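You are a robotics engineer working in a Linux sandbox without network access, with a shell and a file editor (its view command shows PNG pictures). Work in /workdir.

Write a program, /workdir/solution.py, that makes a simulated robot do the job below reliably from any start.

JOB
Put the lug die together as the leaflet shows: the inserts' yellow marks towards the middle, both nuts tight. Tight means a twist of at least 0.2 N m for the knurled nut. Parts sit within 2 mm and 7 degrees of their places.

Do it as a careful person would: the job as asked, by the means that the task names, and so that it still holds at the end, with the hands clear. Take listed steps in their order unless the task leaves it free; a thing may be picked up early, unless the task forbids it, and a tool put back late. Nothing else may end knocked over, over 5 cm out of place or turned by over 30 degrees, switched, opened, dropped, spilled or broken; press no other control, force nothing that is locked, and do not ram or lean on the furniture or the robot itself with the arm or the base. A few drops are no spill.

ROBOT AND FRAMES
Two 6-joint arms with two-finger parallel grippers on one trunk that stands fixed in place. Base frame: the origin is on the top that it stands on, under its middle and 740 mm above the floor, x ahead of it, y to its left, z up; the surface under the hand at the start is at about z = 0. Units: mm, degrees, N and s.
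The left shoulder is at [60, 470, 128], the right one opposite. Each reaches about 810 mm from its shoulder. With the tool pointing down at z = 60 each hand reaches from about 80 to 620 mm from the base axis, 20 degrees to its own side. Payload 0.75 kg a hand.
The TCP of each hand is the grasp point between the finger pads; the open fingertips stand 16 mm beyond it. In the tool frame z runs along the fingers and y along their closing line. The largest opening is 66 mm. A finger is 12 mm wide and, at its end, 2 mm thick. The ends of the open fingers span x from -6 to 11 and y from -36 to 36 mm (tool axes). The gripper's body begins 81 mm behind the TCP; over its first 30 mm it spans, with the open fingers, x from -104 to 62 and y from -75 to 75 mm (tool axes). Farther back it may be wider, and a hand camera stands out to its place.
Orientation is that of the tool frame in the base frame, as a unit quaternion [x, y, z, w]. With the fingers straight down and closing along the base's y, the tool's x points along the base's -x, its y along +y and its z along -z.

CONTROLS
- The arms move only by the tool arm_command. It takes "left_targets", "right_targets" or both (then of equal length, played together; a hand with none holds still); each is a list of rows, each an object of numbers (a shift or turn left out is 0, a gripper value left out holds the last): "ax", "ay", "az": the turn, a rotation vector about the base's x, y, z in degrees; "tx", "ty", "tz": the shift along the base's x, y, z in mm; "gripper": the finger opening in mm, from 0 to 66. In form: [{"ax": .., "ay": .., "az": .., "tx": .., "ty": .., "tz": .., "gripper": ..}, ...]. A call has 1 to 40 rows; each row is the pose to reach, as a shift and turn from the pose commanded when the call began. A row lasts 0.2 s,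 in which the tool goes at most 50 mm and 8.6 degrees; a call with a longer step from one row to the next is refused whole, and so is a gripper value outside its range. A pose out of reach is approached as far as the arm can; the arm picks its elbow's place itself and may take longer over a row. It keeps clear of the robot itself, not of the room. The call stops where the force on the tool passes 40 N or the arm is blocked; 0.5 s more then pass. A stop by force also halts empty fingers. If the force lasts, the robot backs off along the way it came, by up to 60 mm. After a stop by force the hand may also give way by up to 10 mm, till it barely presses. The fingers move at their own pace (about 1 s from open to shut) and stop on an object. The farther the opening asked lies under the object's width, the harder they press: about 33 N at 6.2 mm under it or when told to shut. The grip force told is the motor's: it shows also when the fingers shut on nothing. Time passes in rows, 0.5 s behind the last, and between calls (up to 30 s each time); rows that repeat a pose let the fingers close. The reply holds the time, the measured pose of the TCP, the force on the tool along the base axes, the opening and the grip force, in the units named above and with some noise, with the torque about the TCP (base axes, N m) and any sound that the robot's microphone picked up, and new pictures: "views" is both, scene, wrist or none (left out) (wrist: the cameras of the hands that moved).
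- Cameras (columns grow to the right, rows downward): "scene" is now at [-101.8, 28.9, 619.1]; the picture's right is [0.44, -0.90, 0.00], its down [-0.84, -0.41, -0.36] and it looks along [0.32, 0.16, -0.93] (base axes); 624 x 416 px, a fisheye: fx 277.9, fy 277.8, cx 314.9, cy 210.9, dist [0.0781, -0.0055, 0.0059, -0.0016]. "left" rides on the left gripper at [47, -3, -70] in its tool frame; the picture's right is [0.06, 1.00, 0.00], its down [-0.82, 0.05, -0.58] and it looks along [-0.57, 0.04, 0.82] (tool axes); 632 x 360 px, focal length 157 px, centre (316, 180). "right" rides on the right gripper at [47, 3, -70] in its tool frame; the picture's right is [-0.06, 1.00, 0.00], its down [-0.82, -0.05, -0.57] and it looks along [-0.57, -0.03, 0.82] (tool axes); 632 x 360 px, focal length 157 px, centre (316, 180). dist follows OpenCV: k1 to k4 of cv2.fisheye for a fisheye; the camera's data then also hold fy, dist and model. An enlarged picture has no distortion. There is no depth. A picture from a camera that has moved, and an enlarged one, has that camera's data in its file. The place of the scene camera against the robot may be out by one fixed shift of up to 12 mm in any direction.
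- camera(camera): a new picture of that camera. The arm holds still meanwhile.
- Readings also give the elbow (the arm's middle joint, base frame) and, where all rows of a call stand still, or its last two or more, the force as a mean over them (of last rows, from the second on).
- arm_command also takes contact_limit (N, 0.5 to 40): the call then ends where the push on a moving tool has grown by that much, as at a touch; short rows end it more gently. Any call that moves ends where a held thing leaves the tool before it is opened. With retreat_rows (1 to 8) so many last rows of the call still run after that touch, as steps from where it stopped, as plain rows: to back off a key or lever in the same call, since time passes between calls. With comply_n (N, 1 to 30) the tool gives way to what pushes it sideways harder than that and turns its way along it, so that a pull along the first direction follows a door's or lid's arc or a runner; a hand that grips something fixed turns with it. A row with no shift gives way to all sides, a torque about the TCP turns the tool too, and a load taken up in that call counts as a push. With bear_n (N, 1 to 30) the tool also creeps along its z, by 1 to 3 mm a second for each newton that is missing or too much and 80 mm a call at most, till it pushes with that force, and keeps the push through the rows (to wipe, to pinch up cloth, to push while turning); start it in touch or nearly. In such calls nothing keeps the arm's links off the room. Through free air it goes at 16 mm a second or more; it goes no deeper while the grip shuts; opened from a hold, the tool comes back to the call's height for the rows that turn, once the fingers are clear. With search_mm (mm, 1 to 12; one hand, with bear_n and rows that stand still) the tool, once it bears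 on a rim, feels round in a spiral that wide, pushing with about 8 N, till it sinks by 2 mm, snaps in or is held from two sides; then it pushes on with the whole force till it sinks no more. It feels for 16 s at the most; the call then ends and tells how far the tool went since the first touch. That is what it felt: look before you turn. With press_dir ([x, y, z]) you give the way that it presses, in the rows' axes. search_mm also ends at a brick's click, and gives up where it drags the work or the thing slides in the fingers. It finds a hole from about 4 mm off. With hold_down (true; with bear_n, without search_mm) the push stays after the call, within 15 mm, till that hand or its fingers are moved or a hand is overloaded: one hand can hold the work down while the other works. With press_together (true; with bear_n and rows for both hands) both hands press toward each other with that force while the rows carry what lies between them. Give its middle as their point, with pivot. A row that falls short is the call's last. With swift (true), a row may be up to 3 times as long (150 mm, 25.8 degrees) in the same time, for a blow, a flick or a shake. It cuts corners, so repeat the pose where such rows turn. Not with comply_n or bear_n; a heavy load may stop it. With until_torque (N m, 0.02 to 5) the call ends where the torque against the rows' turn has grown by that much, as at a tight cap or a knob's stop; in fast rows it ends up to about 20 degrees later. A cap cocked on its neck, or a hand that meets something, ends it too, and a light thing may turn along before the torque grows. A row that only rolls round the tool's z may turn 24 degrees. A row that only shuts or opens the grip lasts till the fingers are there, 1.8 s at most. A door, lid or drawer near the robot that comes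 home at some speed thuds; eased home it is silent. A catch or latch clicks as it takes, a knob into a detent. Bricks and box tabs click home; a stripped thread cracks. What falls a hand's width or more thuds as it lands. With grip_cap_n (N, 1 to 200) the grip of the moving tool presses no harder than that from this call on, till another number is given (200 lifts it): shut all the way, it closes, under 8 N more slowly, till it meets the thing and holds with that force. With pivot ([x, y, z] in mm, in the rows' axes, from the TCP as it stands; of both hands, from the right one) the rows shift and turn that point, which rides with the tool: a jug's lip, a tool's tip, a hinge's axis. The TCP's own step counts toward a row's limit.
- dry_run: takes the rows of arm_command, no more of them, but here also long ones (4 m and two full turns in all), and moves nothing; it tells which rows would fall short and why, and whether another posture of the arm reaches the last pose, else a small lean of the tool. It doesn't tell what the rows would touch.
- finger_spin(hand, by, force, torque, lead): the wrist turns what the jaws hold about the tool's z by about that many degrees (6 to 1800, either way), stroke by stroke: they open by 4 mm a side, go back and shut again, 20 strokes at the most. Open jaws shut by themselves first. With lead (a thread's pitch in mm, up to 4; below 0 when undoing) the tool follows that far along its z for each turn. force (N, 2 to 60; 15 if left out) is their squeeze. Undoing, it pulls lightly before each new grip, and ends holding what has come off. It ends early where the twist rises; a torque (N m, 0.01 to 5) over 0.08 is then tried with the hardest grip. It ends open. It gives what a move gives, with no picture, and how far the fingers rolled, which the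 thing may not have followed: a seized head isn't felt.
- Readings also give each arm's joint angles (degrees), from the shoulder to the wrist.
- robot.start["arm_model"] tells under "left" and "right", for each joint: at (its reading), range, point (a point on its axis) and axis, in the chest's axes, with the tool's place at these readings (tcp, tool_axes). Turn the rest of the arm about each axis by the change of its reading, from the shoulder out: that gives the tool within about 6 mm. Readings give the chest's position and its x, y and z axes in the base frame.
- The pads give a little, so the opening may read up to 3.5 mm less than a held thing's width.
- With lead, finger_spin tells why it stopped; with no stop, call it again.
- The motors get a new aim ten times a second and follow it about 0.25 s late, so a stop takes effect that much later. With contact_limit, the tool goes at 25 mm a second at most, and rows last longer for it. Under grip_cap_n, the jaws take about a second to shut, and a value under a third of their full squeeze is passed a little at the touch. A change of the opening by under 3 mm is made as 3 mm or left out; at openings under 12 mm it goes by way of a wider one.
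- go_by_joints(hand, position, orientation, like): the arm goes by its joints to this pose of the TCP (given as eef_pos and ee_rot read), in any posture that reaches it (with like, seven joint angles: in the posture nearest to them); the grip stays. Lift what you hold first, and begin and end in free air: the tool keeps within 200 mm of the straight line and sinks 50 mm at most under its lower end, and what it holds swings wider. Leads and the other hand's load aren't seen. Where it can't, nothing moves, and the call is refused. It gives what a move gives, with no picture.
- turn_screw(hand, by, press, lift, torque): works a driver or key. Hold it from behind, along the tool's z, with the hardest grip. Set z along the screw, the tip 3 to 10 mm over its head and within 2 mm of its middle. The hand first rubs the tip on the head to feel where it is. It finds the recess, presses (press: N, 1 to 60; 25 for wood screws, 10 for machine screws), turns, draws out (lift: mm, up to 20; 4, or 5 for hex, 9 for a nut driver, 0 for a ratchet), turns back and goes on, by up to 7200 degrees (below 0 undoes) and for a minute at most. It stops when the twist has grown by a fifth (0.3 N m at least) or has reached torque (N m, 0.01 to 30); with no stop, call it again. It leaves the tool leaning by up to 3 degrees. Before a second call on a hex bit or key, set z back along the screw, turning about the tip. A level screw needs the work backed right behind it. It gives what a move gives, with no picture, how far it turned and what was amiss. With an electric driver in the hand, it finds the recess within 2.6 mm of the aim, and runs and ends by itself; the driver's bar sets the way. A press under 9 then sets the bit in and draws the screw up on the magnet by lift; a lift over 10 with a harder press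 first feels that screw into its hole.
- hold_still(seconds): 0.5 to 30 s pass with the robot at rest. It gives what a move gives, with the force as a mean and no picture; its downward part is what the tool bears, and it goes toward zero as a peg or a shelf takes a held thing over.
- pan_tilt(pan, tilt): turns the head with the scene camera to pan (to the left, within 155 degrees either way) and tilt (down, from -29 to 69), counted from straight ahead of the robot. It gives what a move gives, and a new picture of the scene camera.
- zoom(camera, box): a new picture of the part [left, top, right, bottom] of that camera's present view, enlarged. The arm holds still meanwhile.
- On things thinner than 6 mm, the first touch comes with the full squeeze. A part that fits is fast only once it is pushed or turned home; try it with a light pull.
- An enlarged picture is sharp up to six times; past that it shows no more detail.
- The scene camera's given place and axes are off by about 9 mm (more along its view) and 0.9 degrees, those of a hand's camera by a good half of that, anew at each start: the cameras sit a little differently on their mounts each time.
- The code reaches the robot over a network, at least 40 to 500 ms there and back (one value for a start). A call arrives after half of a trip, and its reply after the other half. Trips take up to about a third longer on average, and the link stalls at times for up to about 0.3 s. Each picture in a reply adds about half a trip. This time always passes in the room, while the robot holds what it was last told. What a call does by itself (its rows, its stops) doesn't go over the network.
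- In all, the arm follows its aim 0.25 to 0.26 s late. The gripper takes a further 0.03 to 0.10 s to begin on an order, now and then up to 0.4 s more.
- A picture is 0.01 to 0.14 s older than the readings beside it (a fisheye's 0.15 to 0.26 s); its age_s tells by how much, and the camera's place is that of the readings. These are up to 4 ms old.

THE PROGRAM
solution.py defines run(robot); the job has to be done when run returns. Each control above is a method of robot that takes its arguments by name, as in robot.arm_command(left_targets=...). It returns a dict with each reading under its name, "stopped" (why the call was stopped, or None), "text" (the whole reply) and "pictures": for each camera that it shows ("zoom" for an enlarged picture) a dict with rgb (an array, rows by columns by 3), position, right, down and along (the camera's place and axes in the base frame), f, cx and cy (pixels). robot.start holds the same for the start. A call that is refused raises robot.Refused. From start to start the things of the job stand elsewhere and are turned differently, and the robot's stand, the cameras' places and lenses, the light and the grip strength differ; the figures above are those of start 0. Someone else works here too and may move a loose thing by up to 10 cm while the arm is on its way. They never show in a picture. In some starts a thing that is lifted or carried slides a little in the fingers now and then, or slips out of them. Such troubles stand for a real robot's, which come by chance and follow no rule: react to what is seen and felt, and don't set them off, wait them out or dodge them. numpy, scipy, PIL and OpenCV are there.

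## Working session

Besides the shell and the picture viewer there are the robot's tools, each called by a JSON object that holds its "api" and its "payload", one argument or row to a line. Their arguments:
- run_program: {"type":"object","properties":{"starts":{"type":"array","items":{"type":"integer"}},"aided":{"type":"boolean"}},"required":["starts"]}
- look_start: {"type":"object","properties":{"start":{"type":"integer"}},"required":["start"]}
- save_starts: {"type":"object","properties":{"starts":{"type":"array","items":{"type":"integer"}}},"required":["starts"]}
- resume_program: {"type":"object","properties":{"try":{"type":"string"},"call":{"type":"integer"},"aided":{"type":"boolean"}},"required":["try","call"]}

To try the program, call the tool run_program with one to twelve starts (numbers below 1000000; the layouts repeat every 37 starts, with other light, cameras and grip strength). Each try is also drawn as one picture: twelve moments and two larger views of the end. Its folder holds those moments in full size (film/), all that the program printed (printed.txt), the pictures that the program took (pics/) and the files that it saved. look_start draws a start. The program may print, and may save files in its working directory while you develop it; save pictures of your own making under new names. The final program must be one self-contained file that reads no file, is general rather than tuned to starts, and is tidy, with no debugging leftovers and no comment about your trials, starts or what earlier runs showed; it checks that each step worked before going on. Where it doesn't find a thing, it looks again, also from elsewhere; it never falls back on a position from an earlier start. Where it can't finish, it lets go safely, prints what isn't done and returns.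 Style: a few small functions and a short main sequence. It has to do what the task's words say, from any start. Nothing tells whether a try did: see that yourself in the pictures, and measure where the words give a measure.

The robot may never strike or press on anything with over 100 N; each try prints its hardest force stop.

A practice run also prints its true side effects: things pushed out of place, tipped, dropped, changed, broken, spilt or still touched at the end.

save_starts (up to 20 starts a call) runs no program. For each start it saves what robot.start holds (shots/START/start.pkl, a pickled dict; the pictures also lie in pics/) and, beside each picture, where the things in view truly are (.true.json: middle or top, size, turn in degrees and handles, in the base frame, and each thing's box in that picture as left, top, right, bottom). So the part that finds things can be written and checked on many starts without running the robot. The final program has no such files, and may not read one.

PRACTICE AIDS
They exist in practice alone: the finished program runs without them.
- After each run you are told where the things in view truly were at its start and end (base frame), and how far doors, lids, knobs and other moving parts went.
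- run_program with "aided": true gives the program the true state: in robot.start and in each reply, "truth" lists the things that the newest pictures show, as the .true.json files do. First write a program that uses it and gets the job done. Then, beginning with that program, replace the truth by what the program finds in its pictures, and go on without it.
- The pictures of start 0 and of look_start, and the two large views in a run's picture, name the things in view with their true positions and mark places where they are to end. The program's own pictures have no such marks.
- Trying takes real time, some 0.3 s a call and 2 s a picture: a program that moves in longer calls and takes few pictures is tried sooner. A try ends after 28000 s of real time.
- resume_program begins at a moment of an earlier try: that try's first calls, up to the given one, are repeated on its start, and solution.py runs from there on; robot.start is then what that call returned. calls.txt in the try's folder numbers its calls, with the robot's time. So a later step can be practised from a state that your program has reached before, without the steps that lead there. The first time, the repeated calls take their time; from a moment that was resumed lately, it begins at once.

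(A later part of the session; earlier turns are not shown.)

{"api": "run_program", "payload": {
  "starts": [0,1,2,3,5,6,7,8,9,11],
  "aided": true
}}

```text
start 0: the program ran to its end; ended at 941 s after 510 calls; force stops 0; side effects: none; picture: runs/053_start0/film.png
truly, at the start (base frame, mm): die base middle [222.0, -64.0, 43.0], turned 106.0 degrees; spacer rail middle [396.0, 303.0, 17.0], turned 27.0 degrees; spacer rail middle [105.0, 20.0, 17.0], turned -118.0 degrees; ejector plate middle [270.0, 154.0, 5.0], turned 155.0 degrees; ejector pin middle [257.0, -207.0, 32.0], turned -92.0 degrees; ejector pin middle [256.0, -240.0, 32.0], turned -92.0 degrees; return spring middle [100.0, -193.0, 12.0], turned -45.0 degrees; return spring middle [316.0, -187.0, 12.0], turned 5.0 degrees; holder plate middle [402.0, -91.0, 7.0], turned 112.0 degrees; runner block middle [26.0, 202.0, 8.0], turned 173.0 degrees; cavity insert middle [211.0, 307.0, 8.0], turned -34.0 degrees; cavity insert middle [290.0, 274.0, 8.0], turned -6.0 degrees; sprue cone middle [65.0, -290.0, 15.0], turned -135.0 degrees; washer middle [366.0, -280.0, 15.0], turned -105.0 degrees; washer middle [353.0, -328.0, 15.0], turned -105.0 degrees; knurled nut middle [404.0, 178.0, 11.0], turned 163.0 degrees
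truly, at the end (base frame, mm): die base middle [221.0, -64.0, 43.0], turned 106.0 degrees; spacer rail middle [204.0, -3.0, 35.0], turned -74.0 degrees; spacer rail middle [239.0, -124.0, 35.0], turned -74.0 degrees; ejector plate middle [221.0, -64.0, 23.0], turned 106.0 degrees; ejector pin middle [257.0, -207.0, 32.0], turned -92.0 degrees; ejector pin middle [256.0, -240.0, 32.0], turned -92.0 degrees; ejector pin middle [255.0, -273.0, 32.0], turned -92.0 degrees; ejector pin middle [254.0, -306.0, 32.0], turned -92.0 degrees; return spring middle [232.0, -104.0, 40.0], turned 176.0 degrees; holder plate middle [402.0, -91.0, 7.0], turned 112.0 degrees; runner block middle [26.0, 202.0, 8.0], turned 173.0 degrees; cavity insert middle [211.0, 307.0, 8.0], turned -34.0 degrees; cavity insert middle [290.0, 274.0, 8.0], turned -6.0 degrees; washer middle [366.0, -280.0, 15.0], turned -105.0 degrees; washer middle [353.0, -328.0, 15.0], turned -105.0 degrees; knurled nut middle [404.0, 178.0, 11.0], turned 163.0 degrees

start 1: the program ran to its end; ended at 1817 s after 1042 calls; force stops 0; side effects: none; picture: runs/053_start1/film.png
truly, at the start (base frame, mm): die base middle [283.0, 34.0, 43.0], turned -87.0 degrees; spacer rail middle [352.0, 225.0, 17.0], turned -77.0 degrees; spacer rail middle [151.0, 138.0, 17.0], turned -108.0 degrees; ejector plate middle [188.0, 332.0, 5.0], turned 22.0 degrees; return spring middle [33.0, -272.0, 12.0], turned 67.0 degrees; return spring middle [342.0, -160.0, 12.0], turned -45.0 degrees; holder plate middle [406.0, -55.0, 7.0], turned -91.0 degrees; runner block middle [419.0, 76.0, 8.0], turned 26.0 degrees; cavity insert middle [255.0, 200.0, 8.0], turned -170.0 degrees; cavity insert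 middle [434.0, 371.0, 8.0], turned 106.0 degrees; sprue cone middle [344.0, -225.0, 15.0], turned 145.0 degrees; washer middle [238.0, -256.0, 15.0], turned -90.0 degrees; washer middle [238.0, -306.0, 15.0], turned -90.0 degrees; knurled nut middle [223.0, -169.0, 11.0], turned -108.0 degrees; knurled nut middle [362.0, -384.0, 11.0], turned -75.0 degrees; washer rest middle [238.0, -281.0, 8.0], turned -90.0 degrees
truly, at the end (base frame, mm): die base middle [283.0, 34.0, 43.0], turned -87.0 degrees; spacer rail middle [286.0, -29.0, 35.0], turned -87.0 degrees; spacer rail middle [279.0, 97.0, 35.0], turned -87.0 degrees; ejector plate middle [208.0, 73.0, 5.0], turned -91.0 degrees; ejector pin middle [162.0, -190.0, 32.0], turned -57.0 degrees; return spring middle [342.0, -160.0, 12.0], turned -45.0 degrees; holder plate middle [352.0, 17.0, 16.0], turned -87.0 degrees; runner block middle [419.0, 76.0, 8.0], turned 26.0 degrees; cavity insert middle [255.0, 200.0, 8.0], turned -170.0 degrees; cavity insert middle [434.0, 371.0, 8.0], turned 106.0 degrees; sprue cone middle [344.0, -225.0, 15.0], turned 145.0 degrees; washer middle [238.0, -256.0, 15.0], turned -90.0 degrees; washer middle [238.0, -306.0, 15.0], turned -90.0 degrees; knurled nut middle [223.0, -169.0, 11.0], turned -108.0 degrees; knurled nut middle [362.0, -384.0, 11.0], turned -75.0 degrees; washer rest middle [238.0, -281.0, 8.0], turned -90.0 degrees
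Trying again: the ejector plate is out of reach
Trying again: the ejector plate is out of reach
Trying again: the ejector plate is out of reach
Trying again: the ejector plate is out of reach
Trying again: the ejector plate is out of reach
Trying again: the ejector plate is out of reach
Trying again: no holder plate is in sight
Trying again: no holder plate is in sight
Trying again: no holder plate is in sight
Trying again: no holder plate is in sight
Trying again: no holder plate is in sight
Trying again: no holder plate is in sight

start 2: the program ran to its end; ended at 837 s after 559 calls; force stops 0; side effects: none; picture: runs/053_start2/film.png
truly, at the start (base frame, mm): die base middle [229.0, -40.0, 43.0], turned -90.0 degrees; spacer rail middle [415.0, 134.0, 17.0], turned -75.0 degrees; spacer rail middle [321.0, 309.0, 17.0], turned 141.0 degrees; ejector plate middle [284.0, 183.0, 5.0], turned -169.0 degrees; ejector pin middle [254.0, -185.0, 32.0], turned -100.0 degrees; ejector pin middle [249.0, -218.0, 32.0], turned -100.0 degrees; ejector pin middle [243.0, -250.0, 32.0], turned -100.0 degrees; ejector pin middle [238.0, -283.0, 32.0], turned -100.0 degrees; return spring middle [143.0, -271.0, 12.0], turned -121.0 degrees; return spring middle [448.0, -335.0, 12.0], turned -31.0 degrees; holder plate middle [332.0, 18.0, 7.0], turned 88.0 degrees; runner block middle [423.0, 214.0, 8.0], turned 134.0 degrees; cavity insert middle [118.0, 12.0, 8.0], turned 89.0 degrees; cavity insert middle [406.0, 288.0, 8.0], turned -83.0 degrees; sprue cone middle [425.0, -287.0, 15.0], turned -53.0 degrees; washer middle [327.0, -189.0, 15.0], turned -95.0 degrees
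truly, at the end (base frame, mm): die base middle [229.0, -40.0, 43.0], turned -90.0 degrees; spacer rail middle [229.0, -104.0, 35.0], turned -90.0 degrees; spacer rail middle [229.0, 22.0, 35.0], turned 90.0 degrees; ejector plate middle [229.0, -40.0, 23.0], turned -90.0 degrees; ejector pin middle [254.0, -185.0, 32.0], turned -100.0 degrees; ejector pin middle [249.0, -218.0, 32.0], turned -100.0 degrees; ejector pin middle [243.0, -250.0, 32.0], turned -100.0 degrees; ejector pin middle [238.0, -283.0, 32.0], turned -100.0 degrees; return spring middle [229.0, -81.0, 40.0], turned -108.0 degrees; holder plate middle [332.0, 18.0, 7.0], turned 88.0 degrees; runner block middle [423.0, 214.0, 8.0], turned 134.0 degrees; cavity insert middle [118.0, 12.0, 8.0], turned 89.0 degrees; cavity insert middle [406.0, 288.0, 8.0], turned -83.0 degrees; sprue cone middle [425.0, -287.0, 15.0], turned -53.0 degrees; washer middle [327.0, -189.0, 15.0], turned -95.0 degrees; washer middle [322.0, -239.0, 15.0], turned -95.0 degrees
Trying again: the spring on its side was not gripped

start 3: the program ran to its end; ended at 721 s after 438 calls; force stops 0; side effects: none; picture: runs/053_start3/film.png
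truly, at the start (base frame, mm): die base middle [135.0, 37.0, 43.0], turned -87.0 degrees; spacer rail middle [296.0, 142.0, 17.0], turned -127.0 degrees; spacer rail middle [110.0, -140.0, 17.0], turned -29.0 degrees; ejector plate middle [25.0, 280.0, 5.0], turned -108.0 degrees; ejector pin middle [165.0, -213.0, 32.0], turned -96.0 degrees; ejector pin middle [161.0, -245.0, 32.0], turned -96.0 degrees; ejector pin middle [158.0, -278.0, 32.0], turned -96.0 degrees; ejector pin middle [154.0, -311.0, 32.0], turned -96.0 degrees; return spring middle [326.0, -95.0, 12.0], turned 0.0 degrees; return spring middle [35.0, -250.0, 12.0], turned 177.0 degrees; holder plate middle [254.0, 12.0, 7.0], turned -99.0 degrees; runner block middle [212.0, 178.0, 8.0], turned -27.0 degrees; cavity insert middle [333.0, 250.0, 8.0], turned 63.0 degrees; cavity insert middle [121.0, 191.0, 8.0], turned -149.0 degrees; sprue cone middle [232.0, -96.0, 15.0], turned 171.0 degrees; washer middle [234.0, -187.0, 15.0], turned -92.0 degrees
truly, at the end (base frame, mm): die base middle [135.0, 37.0, 43.0], turned -87.0 degrees; spacer rail middle [133.0, 100.0, 35.0], turned -88.0 degrees; spacer rail middle [138.0, -26.0, 35.0], turned -87.0 degrees; ejector plate middle [135.0, 37.0, 23.0], turned -87.0 degrees; return spring middle [326.0, -95.0, 12.0], turned 0.0 degrees; return spring middle [35.0, -250.0, 12.0], turned 177.0 degrees; holder plate middle [136.0, 37.0, 59.0], turned -87.0 degrees; runner block middle [212.0, 178.0, 8.0], turned -27.0 degrees; cavity insert middle [333.0, 250.0, 8.0], turned 63.0 degrees; cavity insert middle [121.0, 191.0, 8.0], turned -149.0 degrees; sprue cone middle [232.0, -96.0, 15.0], turned 171.0 degrees; washer middle [234.0, -187.0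, 15.0], turned -92.0 degrees; washer middle [232.0, -237.0, 15.0], turned -92.0 degrees; knurled nut middle [317.0, -335.0, 11.0], turned 11.0 degrees; knurled nut middle [324.0, -218.0, 11.0], turned 116.0 degrees; door plate middle [316.0, -696.0, 15.0], turned -90.0 degrees

start 5: the program ran to its end; ended at 1168 s after 771 calls; force stops 0; side effects: none; picture: runs/053_start5/film.png
truly, at the start (base frame, mm): die base middle [188.0, -11.0, 43.0], turned 87.0 degrees; spacer rail middle [315.0, 131.0, 17.0], turned -2.0 degrees; spacer rail middle [265.0, 315.0, 17.0], turned -98.0 degrees; ejector plate middle [352.0, 245.0, 5.0], turned 10.0 degrees; return spring middle [330.0, 59.0, 12.0], turned -166.0 degrees; return spring middle [391.0, -218.0, 12.0], turned -44.0 degrees; holder plate middle [404.0, 13.0, 7.0], turned -104.0 degrees; runner block middle [177.0, 196.0, 8.0], turned 10.0 degrees; cavity insert middle [410.0, 404.0, 8.0], turned -63.0 degrees; cavity insert middle [432.0, 170.0, 8.0], turned -19.0 degrees; sprue cone middle [304.0, -139.0, 15.0], turned 117.0 degrees; washer middle [260.0, -240.0, 15.0], turned -113.0 degrees; washer middle [240.0, -286.0, 15.0], turned -113.0 degrees; knurled nut middle [355.0, -107.0, 11.0], turned -89.0 degrees; knurled nut middle [317.0, -378.0, 11.0], turned 86.0 degrees; washer rest middle [250.0, -263.0, 8.0], turned -113.0 degrees
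truly, at the end (base frame, mm): die base middle [188.0, -10.0, 43.0], turned 87.0 degrees; spacer rail middle [191.0, 53.0, 35.0], turned -93.0 degrees; spacer rail middle [185.0, -74.0, 35.0], turned -93.0 degrees; ejector plate middle [408.0, 191.0, 18.0], turned -15.0 degrees; return spring middle [330.0, 59.0, 12.0], turned -166.0 degrees; return spring middle [391.0, -218.0, 12.0], turned -44.0 degrees; holder plate middle [188.0, -10.0, 59.0], turned 87.0 degrees; runner block middle [177.0, 196.0, 8.0], turned 10.0 degrees; cavity insert middle [410.0, 404.0, 8.0], turned -63.0 degrees; cavity insert middle [432.0, 170.0, 8.0], turned -19.0 degrees; sprue cone middle [304.0, -139.0, 15.0], turned 117.0 degrees; washer middle [260.0, -240.0, 15.0], turned -113.0 degrees; washer middle [240.0, -286.0, 15.0], turned -113.0 degrees; knurled nut middle [355.0, -107.0, 11.0], turned -89.0 degrees; knurled nut middle [317.0, -378.0, 11.0], turned 86.0 degrees; washer rest middle [250.0, -263.0, 8.0], turned -113.0 degrees
Trying again: the ejector plate is not where it was
Trying again: the ejector plate is not where it was
Trying again: the ejector plate is not where it was
Trying again: the ejector plate is not where it was
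Trying again: the ejector plate is not where it was
Trying again: the ejector plate is not where it was

start 6: the program ran to its end; ended at 987 s after 579 calls; force stops 0; side effects: none; picture: runs/053_start6/film.png
truly, at the start (base frame, mm): die base middle [231.0, -34.0, 43.0], turned -108.0 degrees; spacer rail middle [239.0, 386.0, 17.0], turned 132.0 degrees; spacer rail middle [196.0, 198.0, 17.0], turned 152.0 degrees; ejector plate middle [341.0, 171.0, 5.0], turned -79.0 degrees; ejector pin middle [275.0, -216.0, 32.0], turned -107.0 degrees; ejector pin middle [265.0, -248.0, 32.0], turned -107.0 degrees; ejector pin middle [255.0, -280.0, 32.0], turned -107.0 degrees; ejector pin middle [246.0, -311.0, 32.0], turned -107.0 degrees; return spring middle [314.0, -397.0, 12.0], turned 122.0 degrees; return spring middle [149.0, -164.0, 12.0], turned 140.0 degrees; holder plate middle [432.0, -12.0, 7.0], turned -84.0 degrees; runner block middle [242.0, 273.0, 8.0], turned 123.0 degrees; cavity insert middle [434.0, 149.0, 8.0], turned 44.0 degrees; cavity insert middle [405.0, 327.0, 8.0], turned 61.0 degrees; core pin middle [236.0, -205.0, 17.0], turned -107.0 degrees; core pin middle [227.0, -236.0, 17.0], turned -107.0 degrees
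truly, at the end (base frame, mm): die base middle [231.0, -34.0, 43.0], turned -108.0 degrees; spacer rail middle [211.0, -94.0, 35.0], turned -107.0 degrees; spacer rail middle [250.0, 26.0, 35.0], turned 72.0 degrees; ejector plate middle [231.0, -33.0, 23.0], turned -108.0 degrees; ejector pin middle [275.0, -216.0, 32.0], turned -107.0 degrees; ejector pin middle [265.0, -248.0, 32.0], turned -107.0 degrees; ejector pin middle [255.0, -280.0, 32.0], turned -107.0 degrees; ejector pin middle [246.0, -311.0, 32.0], turned -107.0 degrees; return spring middle [218.0, -72.0, 40.0], turned 177.0 degrees; holder plate middle [432.0, -12.0, 7.0], turned -84.0 degrees; runner block middle [242.0, 273.0, 8.0], turned 123.0 degrees; cavity insert middle [434.0, 149.0, 8.0], turned 44.0 degrees; cavity insert middle [405.0, 327.0, 8.0], turned 61.0 degrees; core pin middle [236.0, -205.0, 17.0], turned -107.0 degrees; core pin middle [227.0, -236.0, 17.0], turned -107.0 degrees; sprue cone middle [460.0, -118.0, 15.0], turned -156.0 degrees
Trying again: the rail is not where it was
Trying again: the left arm was stopped: stopped in row 6 (left hand): the held thing left the tool; the commanded pose is now the measured one

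start 7: the program ran to its end; ended at 1245 s after 763 calls; force stops 0; side effects: none; picture: runs/053_start7/film.png
truly, at the start (base frame, mm): die base middle [206.0, -53.0, 43.0], turned 2.0 degrees; spacer rail middle [248.0, 224.0, 17.0], turned -82.0 degrees; spacer rail middle [239.0, 46.0, 17.0], turned -54.0 degrees; ejector plate middle [327.0, 279.0, 5.0], turned -82.0 degrees; ejector pin middle [258.0, -189.0, 32.0], turned -83.0 degrees; ejector pin middle [262.0, -222.0, 32.0], turned -83.0 degrees; ejector pin middle [266.0, -255.0, 32.0], turned -83.0 degrees; ejector pin middle [270.0, -287.0, 32.0], turned -83.0 degrees; return spring middle [239.0, 117.0, 12.0], turned 87.0 degrees; holder plate middle [392.0, -42.0, 7.0], turned 90.0 degrees; runner block middle [232.0, 272.0, 8.0], turned -90.0 degrees; cavity insert middle [421.0, 288.0, 8.0], turned -80.0 degrees; cavity insert middle [516.0, 315.0, 8.0], turned -174.0 degrees; washer middle [379.0, -174.0, 15.0], turned -120.0 degrees; washer middle [354.0, -218.0, 15.0], turned -120.0 degrees; knurled nut middle [108.0, -271.0, 11.0], turned -127.0 degrees
truly, at the end (base frame, mm): die base middle [206.0, -54.0, 43.0], turned 2.0 degrees; spacer rail middle [143.0, -57.0, 35.0], turned -178.0 degrees; spacer rail middle [269.0, -51.0, 35.0], turned 2.0 degrees; ejector plate middle [206.0, -54.0, 23.0], turned -178.0 degrees; ejector pin middle [258.0, -189.0, 32.0], turned -83.0 degrees; ejector pin middle [262.0, -222.0, 32.0], turned -83.0 degrees; ejector pin middle [266.0, -255.0, 32.0], turned -83.0 degrees; ejector pin middle [270.0, -287.0, 32.0], turned -83.0 degrees; return spring middle [239.0, 117.0, 12.0], turned 87.0 degrees; holder plate middle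 [218.0, 337.0, 16.0], turned -88.0 degrees; runner block middle [231.0, 273.0, 8.0], turned -91.0 degrees; cavity insert middle [421.0, 288.0, 8.0], turned -80.0 degrees; cavity insert middle [516.0, 315.0, 8.0], turned -174.0 degrees; core pin middle [218.0, -194.0, 17.0], turned -83.0 degrees; core pin middle [222.0, -227.0, 17.0], turned -83.0 degrees; washer middle [379.0, -174.0, 15.0], turned -120.0 degrees
Trying again: the ejector plate is not where it was
Trying again: the holder plate is not where it was
Trying again: the holder plate is not where it was
Trying again: the holder plate is not where it was
Trying again: the holder plate is not where it was
Trying again: the left arm was stopped: stopped in row 18 (left hand): the arm was blocked (upper arm on something outside); the commanded pose is now the measured one
Trying again: the left arm was stopped: stopped in row 5 (left hand): the arm was blocked (upper arm on something outside); the commanded pose is now the measured one

start 8: the program ran to its end; ended at 894 s after 522 calls; force stops 0; side effects: none; picture: runs/053_start8/film.png
truly, at the start (base frame, mm): die base middle [117.0, -27.0, 43.0], turned -82.0 degrees; spacer rail middle [-23.0, 300.0, 17.0], turned -52.0 degrees; spacer rail middle [235.0, 139.0, 17.0], turned 106.0 degrees; ejector plate middle [267.0, 309.0, 5.0], turned -143.0 degrees; holder plate middle [268.0, -44.0, 7.0], turned 85.0 degrees; runner block middle [219.0, 89.0, 8.0], turned -95.0 degrees; cavity insert middle [299.0, 128.0, 8.0], turned 11.0 degrees; cavity insert middle [285.0, 427.0, 8.0], turned -18.0 degrees; washer middle [211.0, -171.0, 15.0], turned -68.0 degrees; washer middle [229.0, -217.0, 15.0], turned -68.0 degrees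; knurled nut middle [296.0, -178.0, 11.0], turned 122.0 degrees; knurled nut middle [299.0, -274.0, 11.0], turned -77.0 degrees; washer rest middle [220.0, -194.0, 8.0], turned -68.0 degrees; pin stand middle [85.0, -258.0, 7.0], turned -91.0 degrees
truly, at the end (base frame, mm): die base middle [117.0, -27.0, 43.0], turned -82.0 degrees; spacer rail middle [125.0, -90.0, 35.0], turned 98.0 degrees; spacer rail middle [108.0, 36.0, 35.0], turned 98.0 degrees; ejector plate middle [116.0, -27.0, 23.0], turned 98.0 degrees; return spring middle [122.0, -67.0, 40.0], turned 167.0 degrees; holder plate middle [268.0, -44.0, 7.0], turned 85.0 degrees; runner block middle [219.0, 89.0, 8.0], turned -95.0 degrees; cavity insert middle [299.0, 128.0, 8.0], turned 11.0 degrees; cavity insert middle [285.0, 427.0, 8.0], turned -18.0 degrees; washer middle [211.0, -171.0, 15.0], turned -68.0 degrees; washer middle [229.0, -217.0, 15.0], turned -68.0 degrees; knurled nut middle [296.0, -178.0, 11.0], turned 122.0 degrees; knurled nut middle [299.0, -274.0, 11.0], turned -77.0 degrees; door plate middle [316.0, -696.0, 15.0], turned -90.0 degrees; cam middle [244.0, -697.0, 15.0], turned 0.0 degrees; plate rest middle [286.0, -700.0, 7.0], turned -90.0 degrees
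Trying again: the spring on its side is not where it was

start 9: the program ran to its end; ended at 1382 s after 830 calls; force stops 0; side effects: none; picture: runs/053_start9/film.png
truly, at the start (base frame, mm): die base middle [214.0, 0.0, 43.0], turned -83.0 degrees; spacer rail middle [175.0, 185.0, 17.0], turned 154.0 degrees; spacer rail middle [97.0, 163.0, 17.0], turned 51.0 degrees; ejector plate middle [333.0, 155.0, 5.0], turned 81.0 degrees; ejector pin middle [272.0, -261.0, 32.0], turned -121.0 degrees; ejector pin middle [255.0, -290.0, 32.0], turned -121.0 degrees; ejector pin middle [238.0, -318.0, 32.0], turned -121.0 degrees; ejector pin middle [221.0, -347.0, 32.0], turned -121.0 degrees; return spring middle [185.0, -182.0, 12.0], turned 171.0 degrees; return spring middle [466.0, -296.0, 12.0], turned 162.0 degrees; holder plate middle [349.0, -23.0, 7.0], turned -109.0 degrees; runner block middle [364.0, 328.0, 8.0], turned 73.0 degrees; cavity insert middle [255.0, 161.0, 8.0], turned -14.0 degrees; cavity insert middle [538.0, 314.0, 8.0], turned 168.0 degrees; core pin middle [221.0, -269.0, 17.0], turned -121.0 degrees; sprue cone middle [182.0, -129.0, 15.0], turned -62.0 degrees
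truly, at the end (base frame, mm): die base middle [214.0, 0.0, 43.0], turned -83.0 degrees; spacer rail middle [222.0, -63.0, 35.0], turned 98.0 degrees; spacer rail middle [205.0, 62.0, 35.0], turned 98.0 degrees; ejector plate middle [214.0, -1.0, 23.0], turned 97.0 degrees; ejector pin middle [272.0, -261.0, 32.0], turned -121.0 degrees; ejector pin middle [255.0, -290.0, 32.0], turned -121.0 degrees; ejector pin middle [238.0, -318.0, 32.0], turned -121.0 degrees; ejector pin middle [221.0, -347.0, 32.0], turned -121.0 degrees; return spring middle [185.0, -182.0, 12.0], turned 171.0 degrees; holder plate middle [275.0, 11.0, 17.0], turned -83.0 degrees; runner block middle [364.0, 329.0, 8.0], turned 73.0 degrees; cavity insert middle [255.0, 161.0, 8.0], turned -14.0 degrees; cavity insert middle [538.0, 314.0, 8.0], turned 168.0 degrees; core pin middle [238.0, -241.0, 17.0], turned -121.0 degrees; core pin middle [221.0, -269.0, 17.0], turned -121.0 degrees; sprue cone middle [182.0, -129.0, 15.0], turned -62.0 degrees
Trying again: the holder plate is out of reach
Trying again: no holder plate is in sight
Trying again: the holder plate is out of reach
Trying again: the holder plate is out of reach
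Trying again: the holder plate is out of reach
Trying again: the holder plate is out of reach

start 11: the program ran to its end; ended at 1301 s after 861 calls; force stops 0; side effects: none; picture: runs/053_start11/film.png
truly, at the start (base frame, mm): die base middle [244.0, 35.0, 43.0], turned -98.0 degrees; spacer rail middle [434.0, 254.0, 17.0], turned -170.0 degrees; spacer rail middle [211.0, 293.0, 17.0], turned -23.0 degrees; ejector plate middle [344.0, 248.0, 5.0], turned -63.0 degrees; ejector pin middle [279.0, -215.0, 32.0], turned -89.0 degrees; ejector pin middle [280.0, -248.0, 32.0], turned -89.0 degrees; ejector pin middle [280.0, -281.0, 32.0], turned -89.0 degrees; ejector pin middle [280.0, -314.0, 32.0], turned -89.0 degrees; return spring middle [93.0, -281.0, 12.0], turned -102.0 degrees; return spring middle [363.0, -169.0, 12.0], turned 178.0 degrees; holder plate middle [404.0, -49.0, 7.0], turned -65.0 degrees; runner block middle [514.0, 324.0, 8.0], turned 13.0 degrees; cavity insert middle [191.0, 173.0, 8.0], turned 125.0 degrees; cavity insert middle [259.0, -123.0, 8.0], turned 146.0 degrees; core pin middle [239.0, -216.0, 17.0], turned -89.0 degrees; core pin middle [240.0, -249.0, 17.0], turned -89.0 degrees
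truly, at the end (base frame, mm): die base middle [244.0, 35.0, 43.0], turned -98.0 degrees; spacer rail middle [236.0, -27.0, 35.0], turned -98.0 degrees; spacer rail middle [252.0, 97.0, 35.0], turned -98.0 degrees; ejector plate middle [244.0, 35.0, 23.0], turned -97.0 degrees; ejector pin middle [279.0, -215.0, 32.0], turned -89.0 degrees; ejector pin middle [280.0, -248.0, 32.0], turned -89.0 degrees; ejector pin middle [280.0, -281.0, 32.0], turned -89.0 degrees; ejector pin middle [280.0, -314.0, 32.0], turned -89.0 degrees; return spring middle [363.0, -169.0, 12.0], turned 178.0 degrees; holder plate middle [244.0, 36.0, 59.0], turned 82.0 degrees; runner block middle [514.0, 324.0, 8.0], turned 13.0 degrees; cavity insert middle [191.0, 173.0, 8.0], turned 125.0 degrees; cavity insert middle [259.0, -123.0, 8.0], turned 146.0 degrees; core pin middle [239.0, -216.0, 17.0], turned -89.0 degrees; core pin middle [240.0, -249.0, 17.0], turned -89.0 degrees; sprue cone middle [437.0, -176.0, 15.0], turned -146.0 degrees
Trying again: the left arm was stopped: stopped in row 8 (left hand): the held thing left the tool; the commanded pose is now the measured one
Trying again: the left arm was stopped: stopped in row 5 (left hand): the held thing left the tool; the commanded pose is now the measured one
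Trying again: the right arm was stopped: stopped in row 6 (right hand): the held thing left the tool; the commanded pose is now the measured one
Trying again: no ejector plate is in sight
Trying again: no ejector plate is in sight
```

```bash
cd /workdir && ls && cat fin.sh && wc -l src/*.py
```

```text
__pycache__
a1.py
a10.py
a11.py
a12.py
a13.py
a14.py
a15.py
a2.py
a3.py
a4.py
a5.py
a6.py
a7.py
a8.py
a9.py
an1.py
an2.py
an3.py
an4.py
an5.py
an6.py
an7.py
baseT.pkl
bias.py
bias2.py
cal.pkl
cal.py
cs.py
dev.py
dr.py
dr2.py
dr3.py
e1.py
e2.py
e3.py
e4.py
e5.py
e6.py
e7.py
ed.py
ep.py
fd.py
fin.sh
final_044.py
final_052.py
fm.py
foot_T.pkl
fr.py
ft.py
fz.py
geo.py
gs.py
hl.py
ho.py
hp.py
hp2.py
hs.py
hv.py
hz.py
id1.py
id2.py
k1.py
k2.py
k3.py
kin.py
m1.py
m2.py
m3.py
m4.py
m5.py
m6.py
m7.py
mk.sh
mm.py
mont.py
mp.py
nu.py
nv.py
nw.py
nx.py
ny.py
nz.py
o1.pkl
o1.py
o2.py
o3.py
o4.py
o5.py
o_a.txt
o_b.txt
off.py
pics
pl1.py
pl2.py
plot.py
rb.py
runs
s1.py
s2.py
s3.py
s4.py
s5.py
shots
sl.py
so.py
solution.py
src
src_023
src_024
src_028
src_031
src_033
src_037
src_038
src_044
src_049
src_052
start0
sw.py
sw2.py
sw3.py
t.png
t1.py
t2.out
t2.py
t3.py
t4.py
tr.py
v
v.png
vis.py
vp.py
vq.py
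w1.py
w2.py
w3.py
wg.py
x1.py
x10.py
x11.py
x12.py
x13.py
x2.py
x3.py
x4.py
x5.py
x6.py
x7.py
x9.py
#!/bin/bash
cd /workdir; cat src/[a-e]_*.py | python3 -c "import sys; print(sys.stdin.read().rstrip())" > solution.py; python3 -c "import ast;ast.parse(open('solution.py').read())" && wc -l solution.py
  209 src/a_geometry.py
  160 src/b_parts.py
  272 src/c_vision.py
  312 src/d_arm.py
  666 src/e_job.py
  140 src/z_dev.py
 1759 total
```

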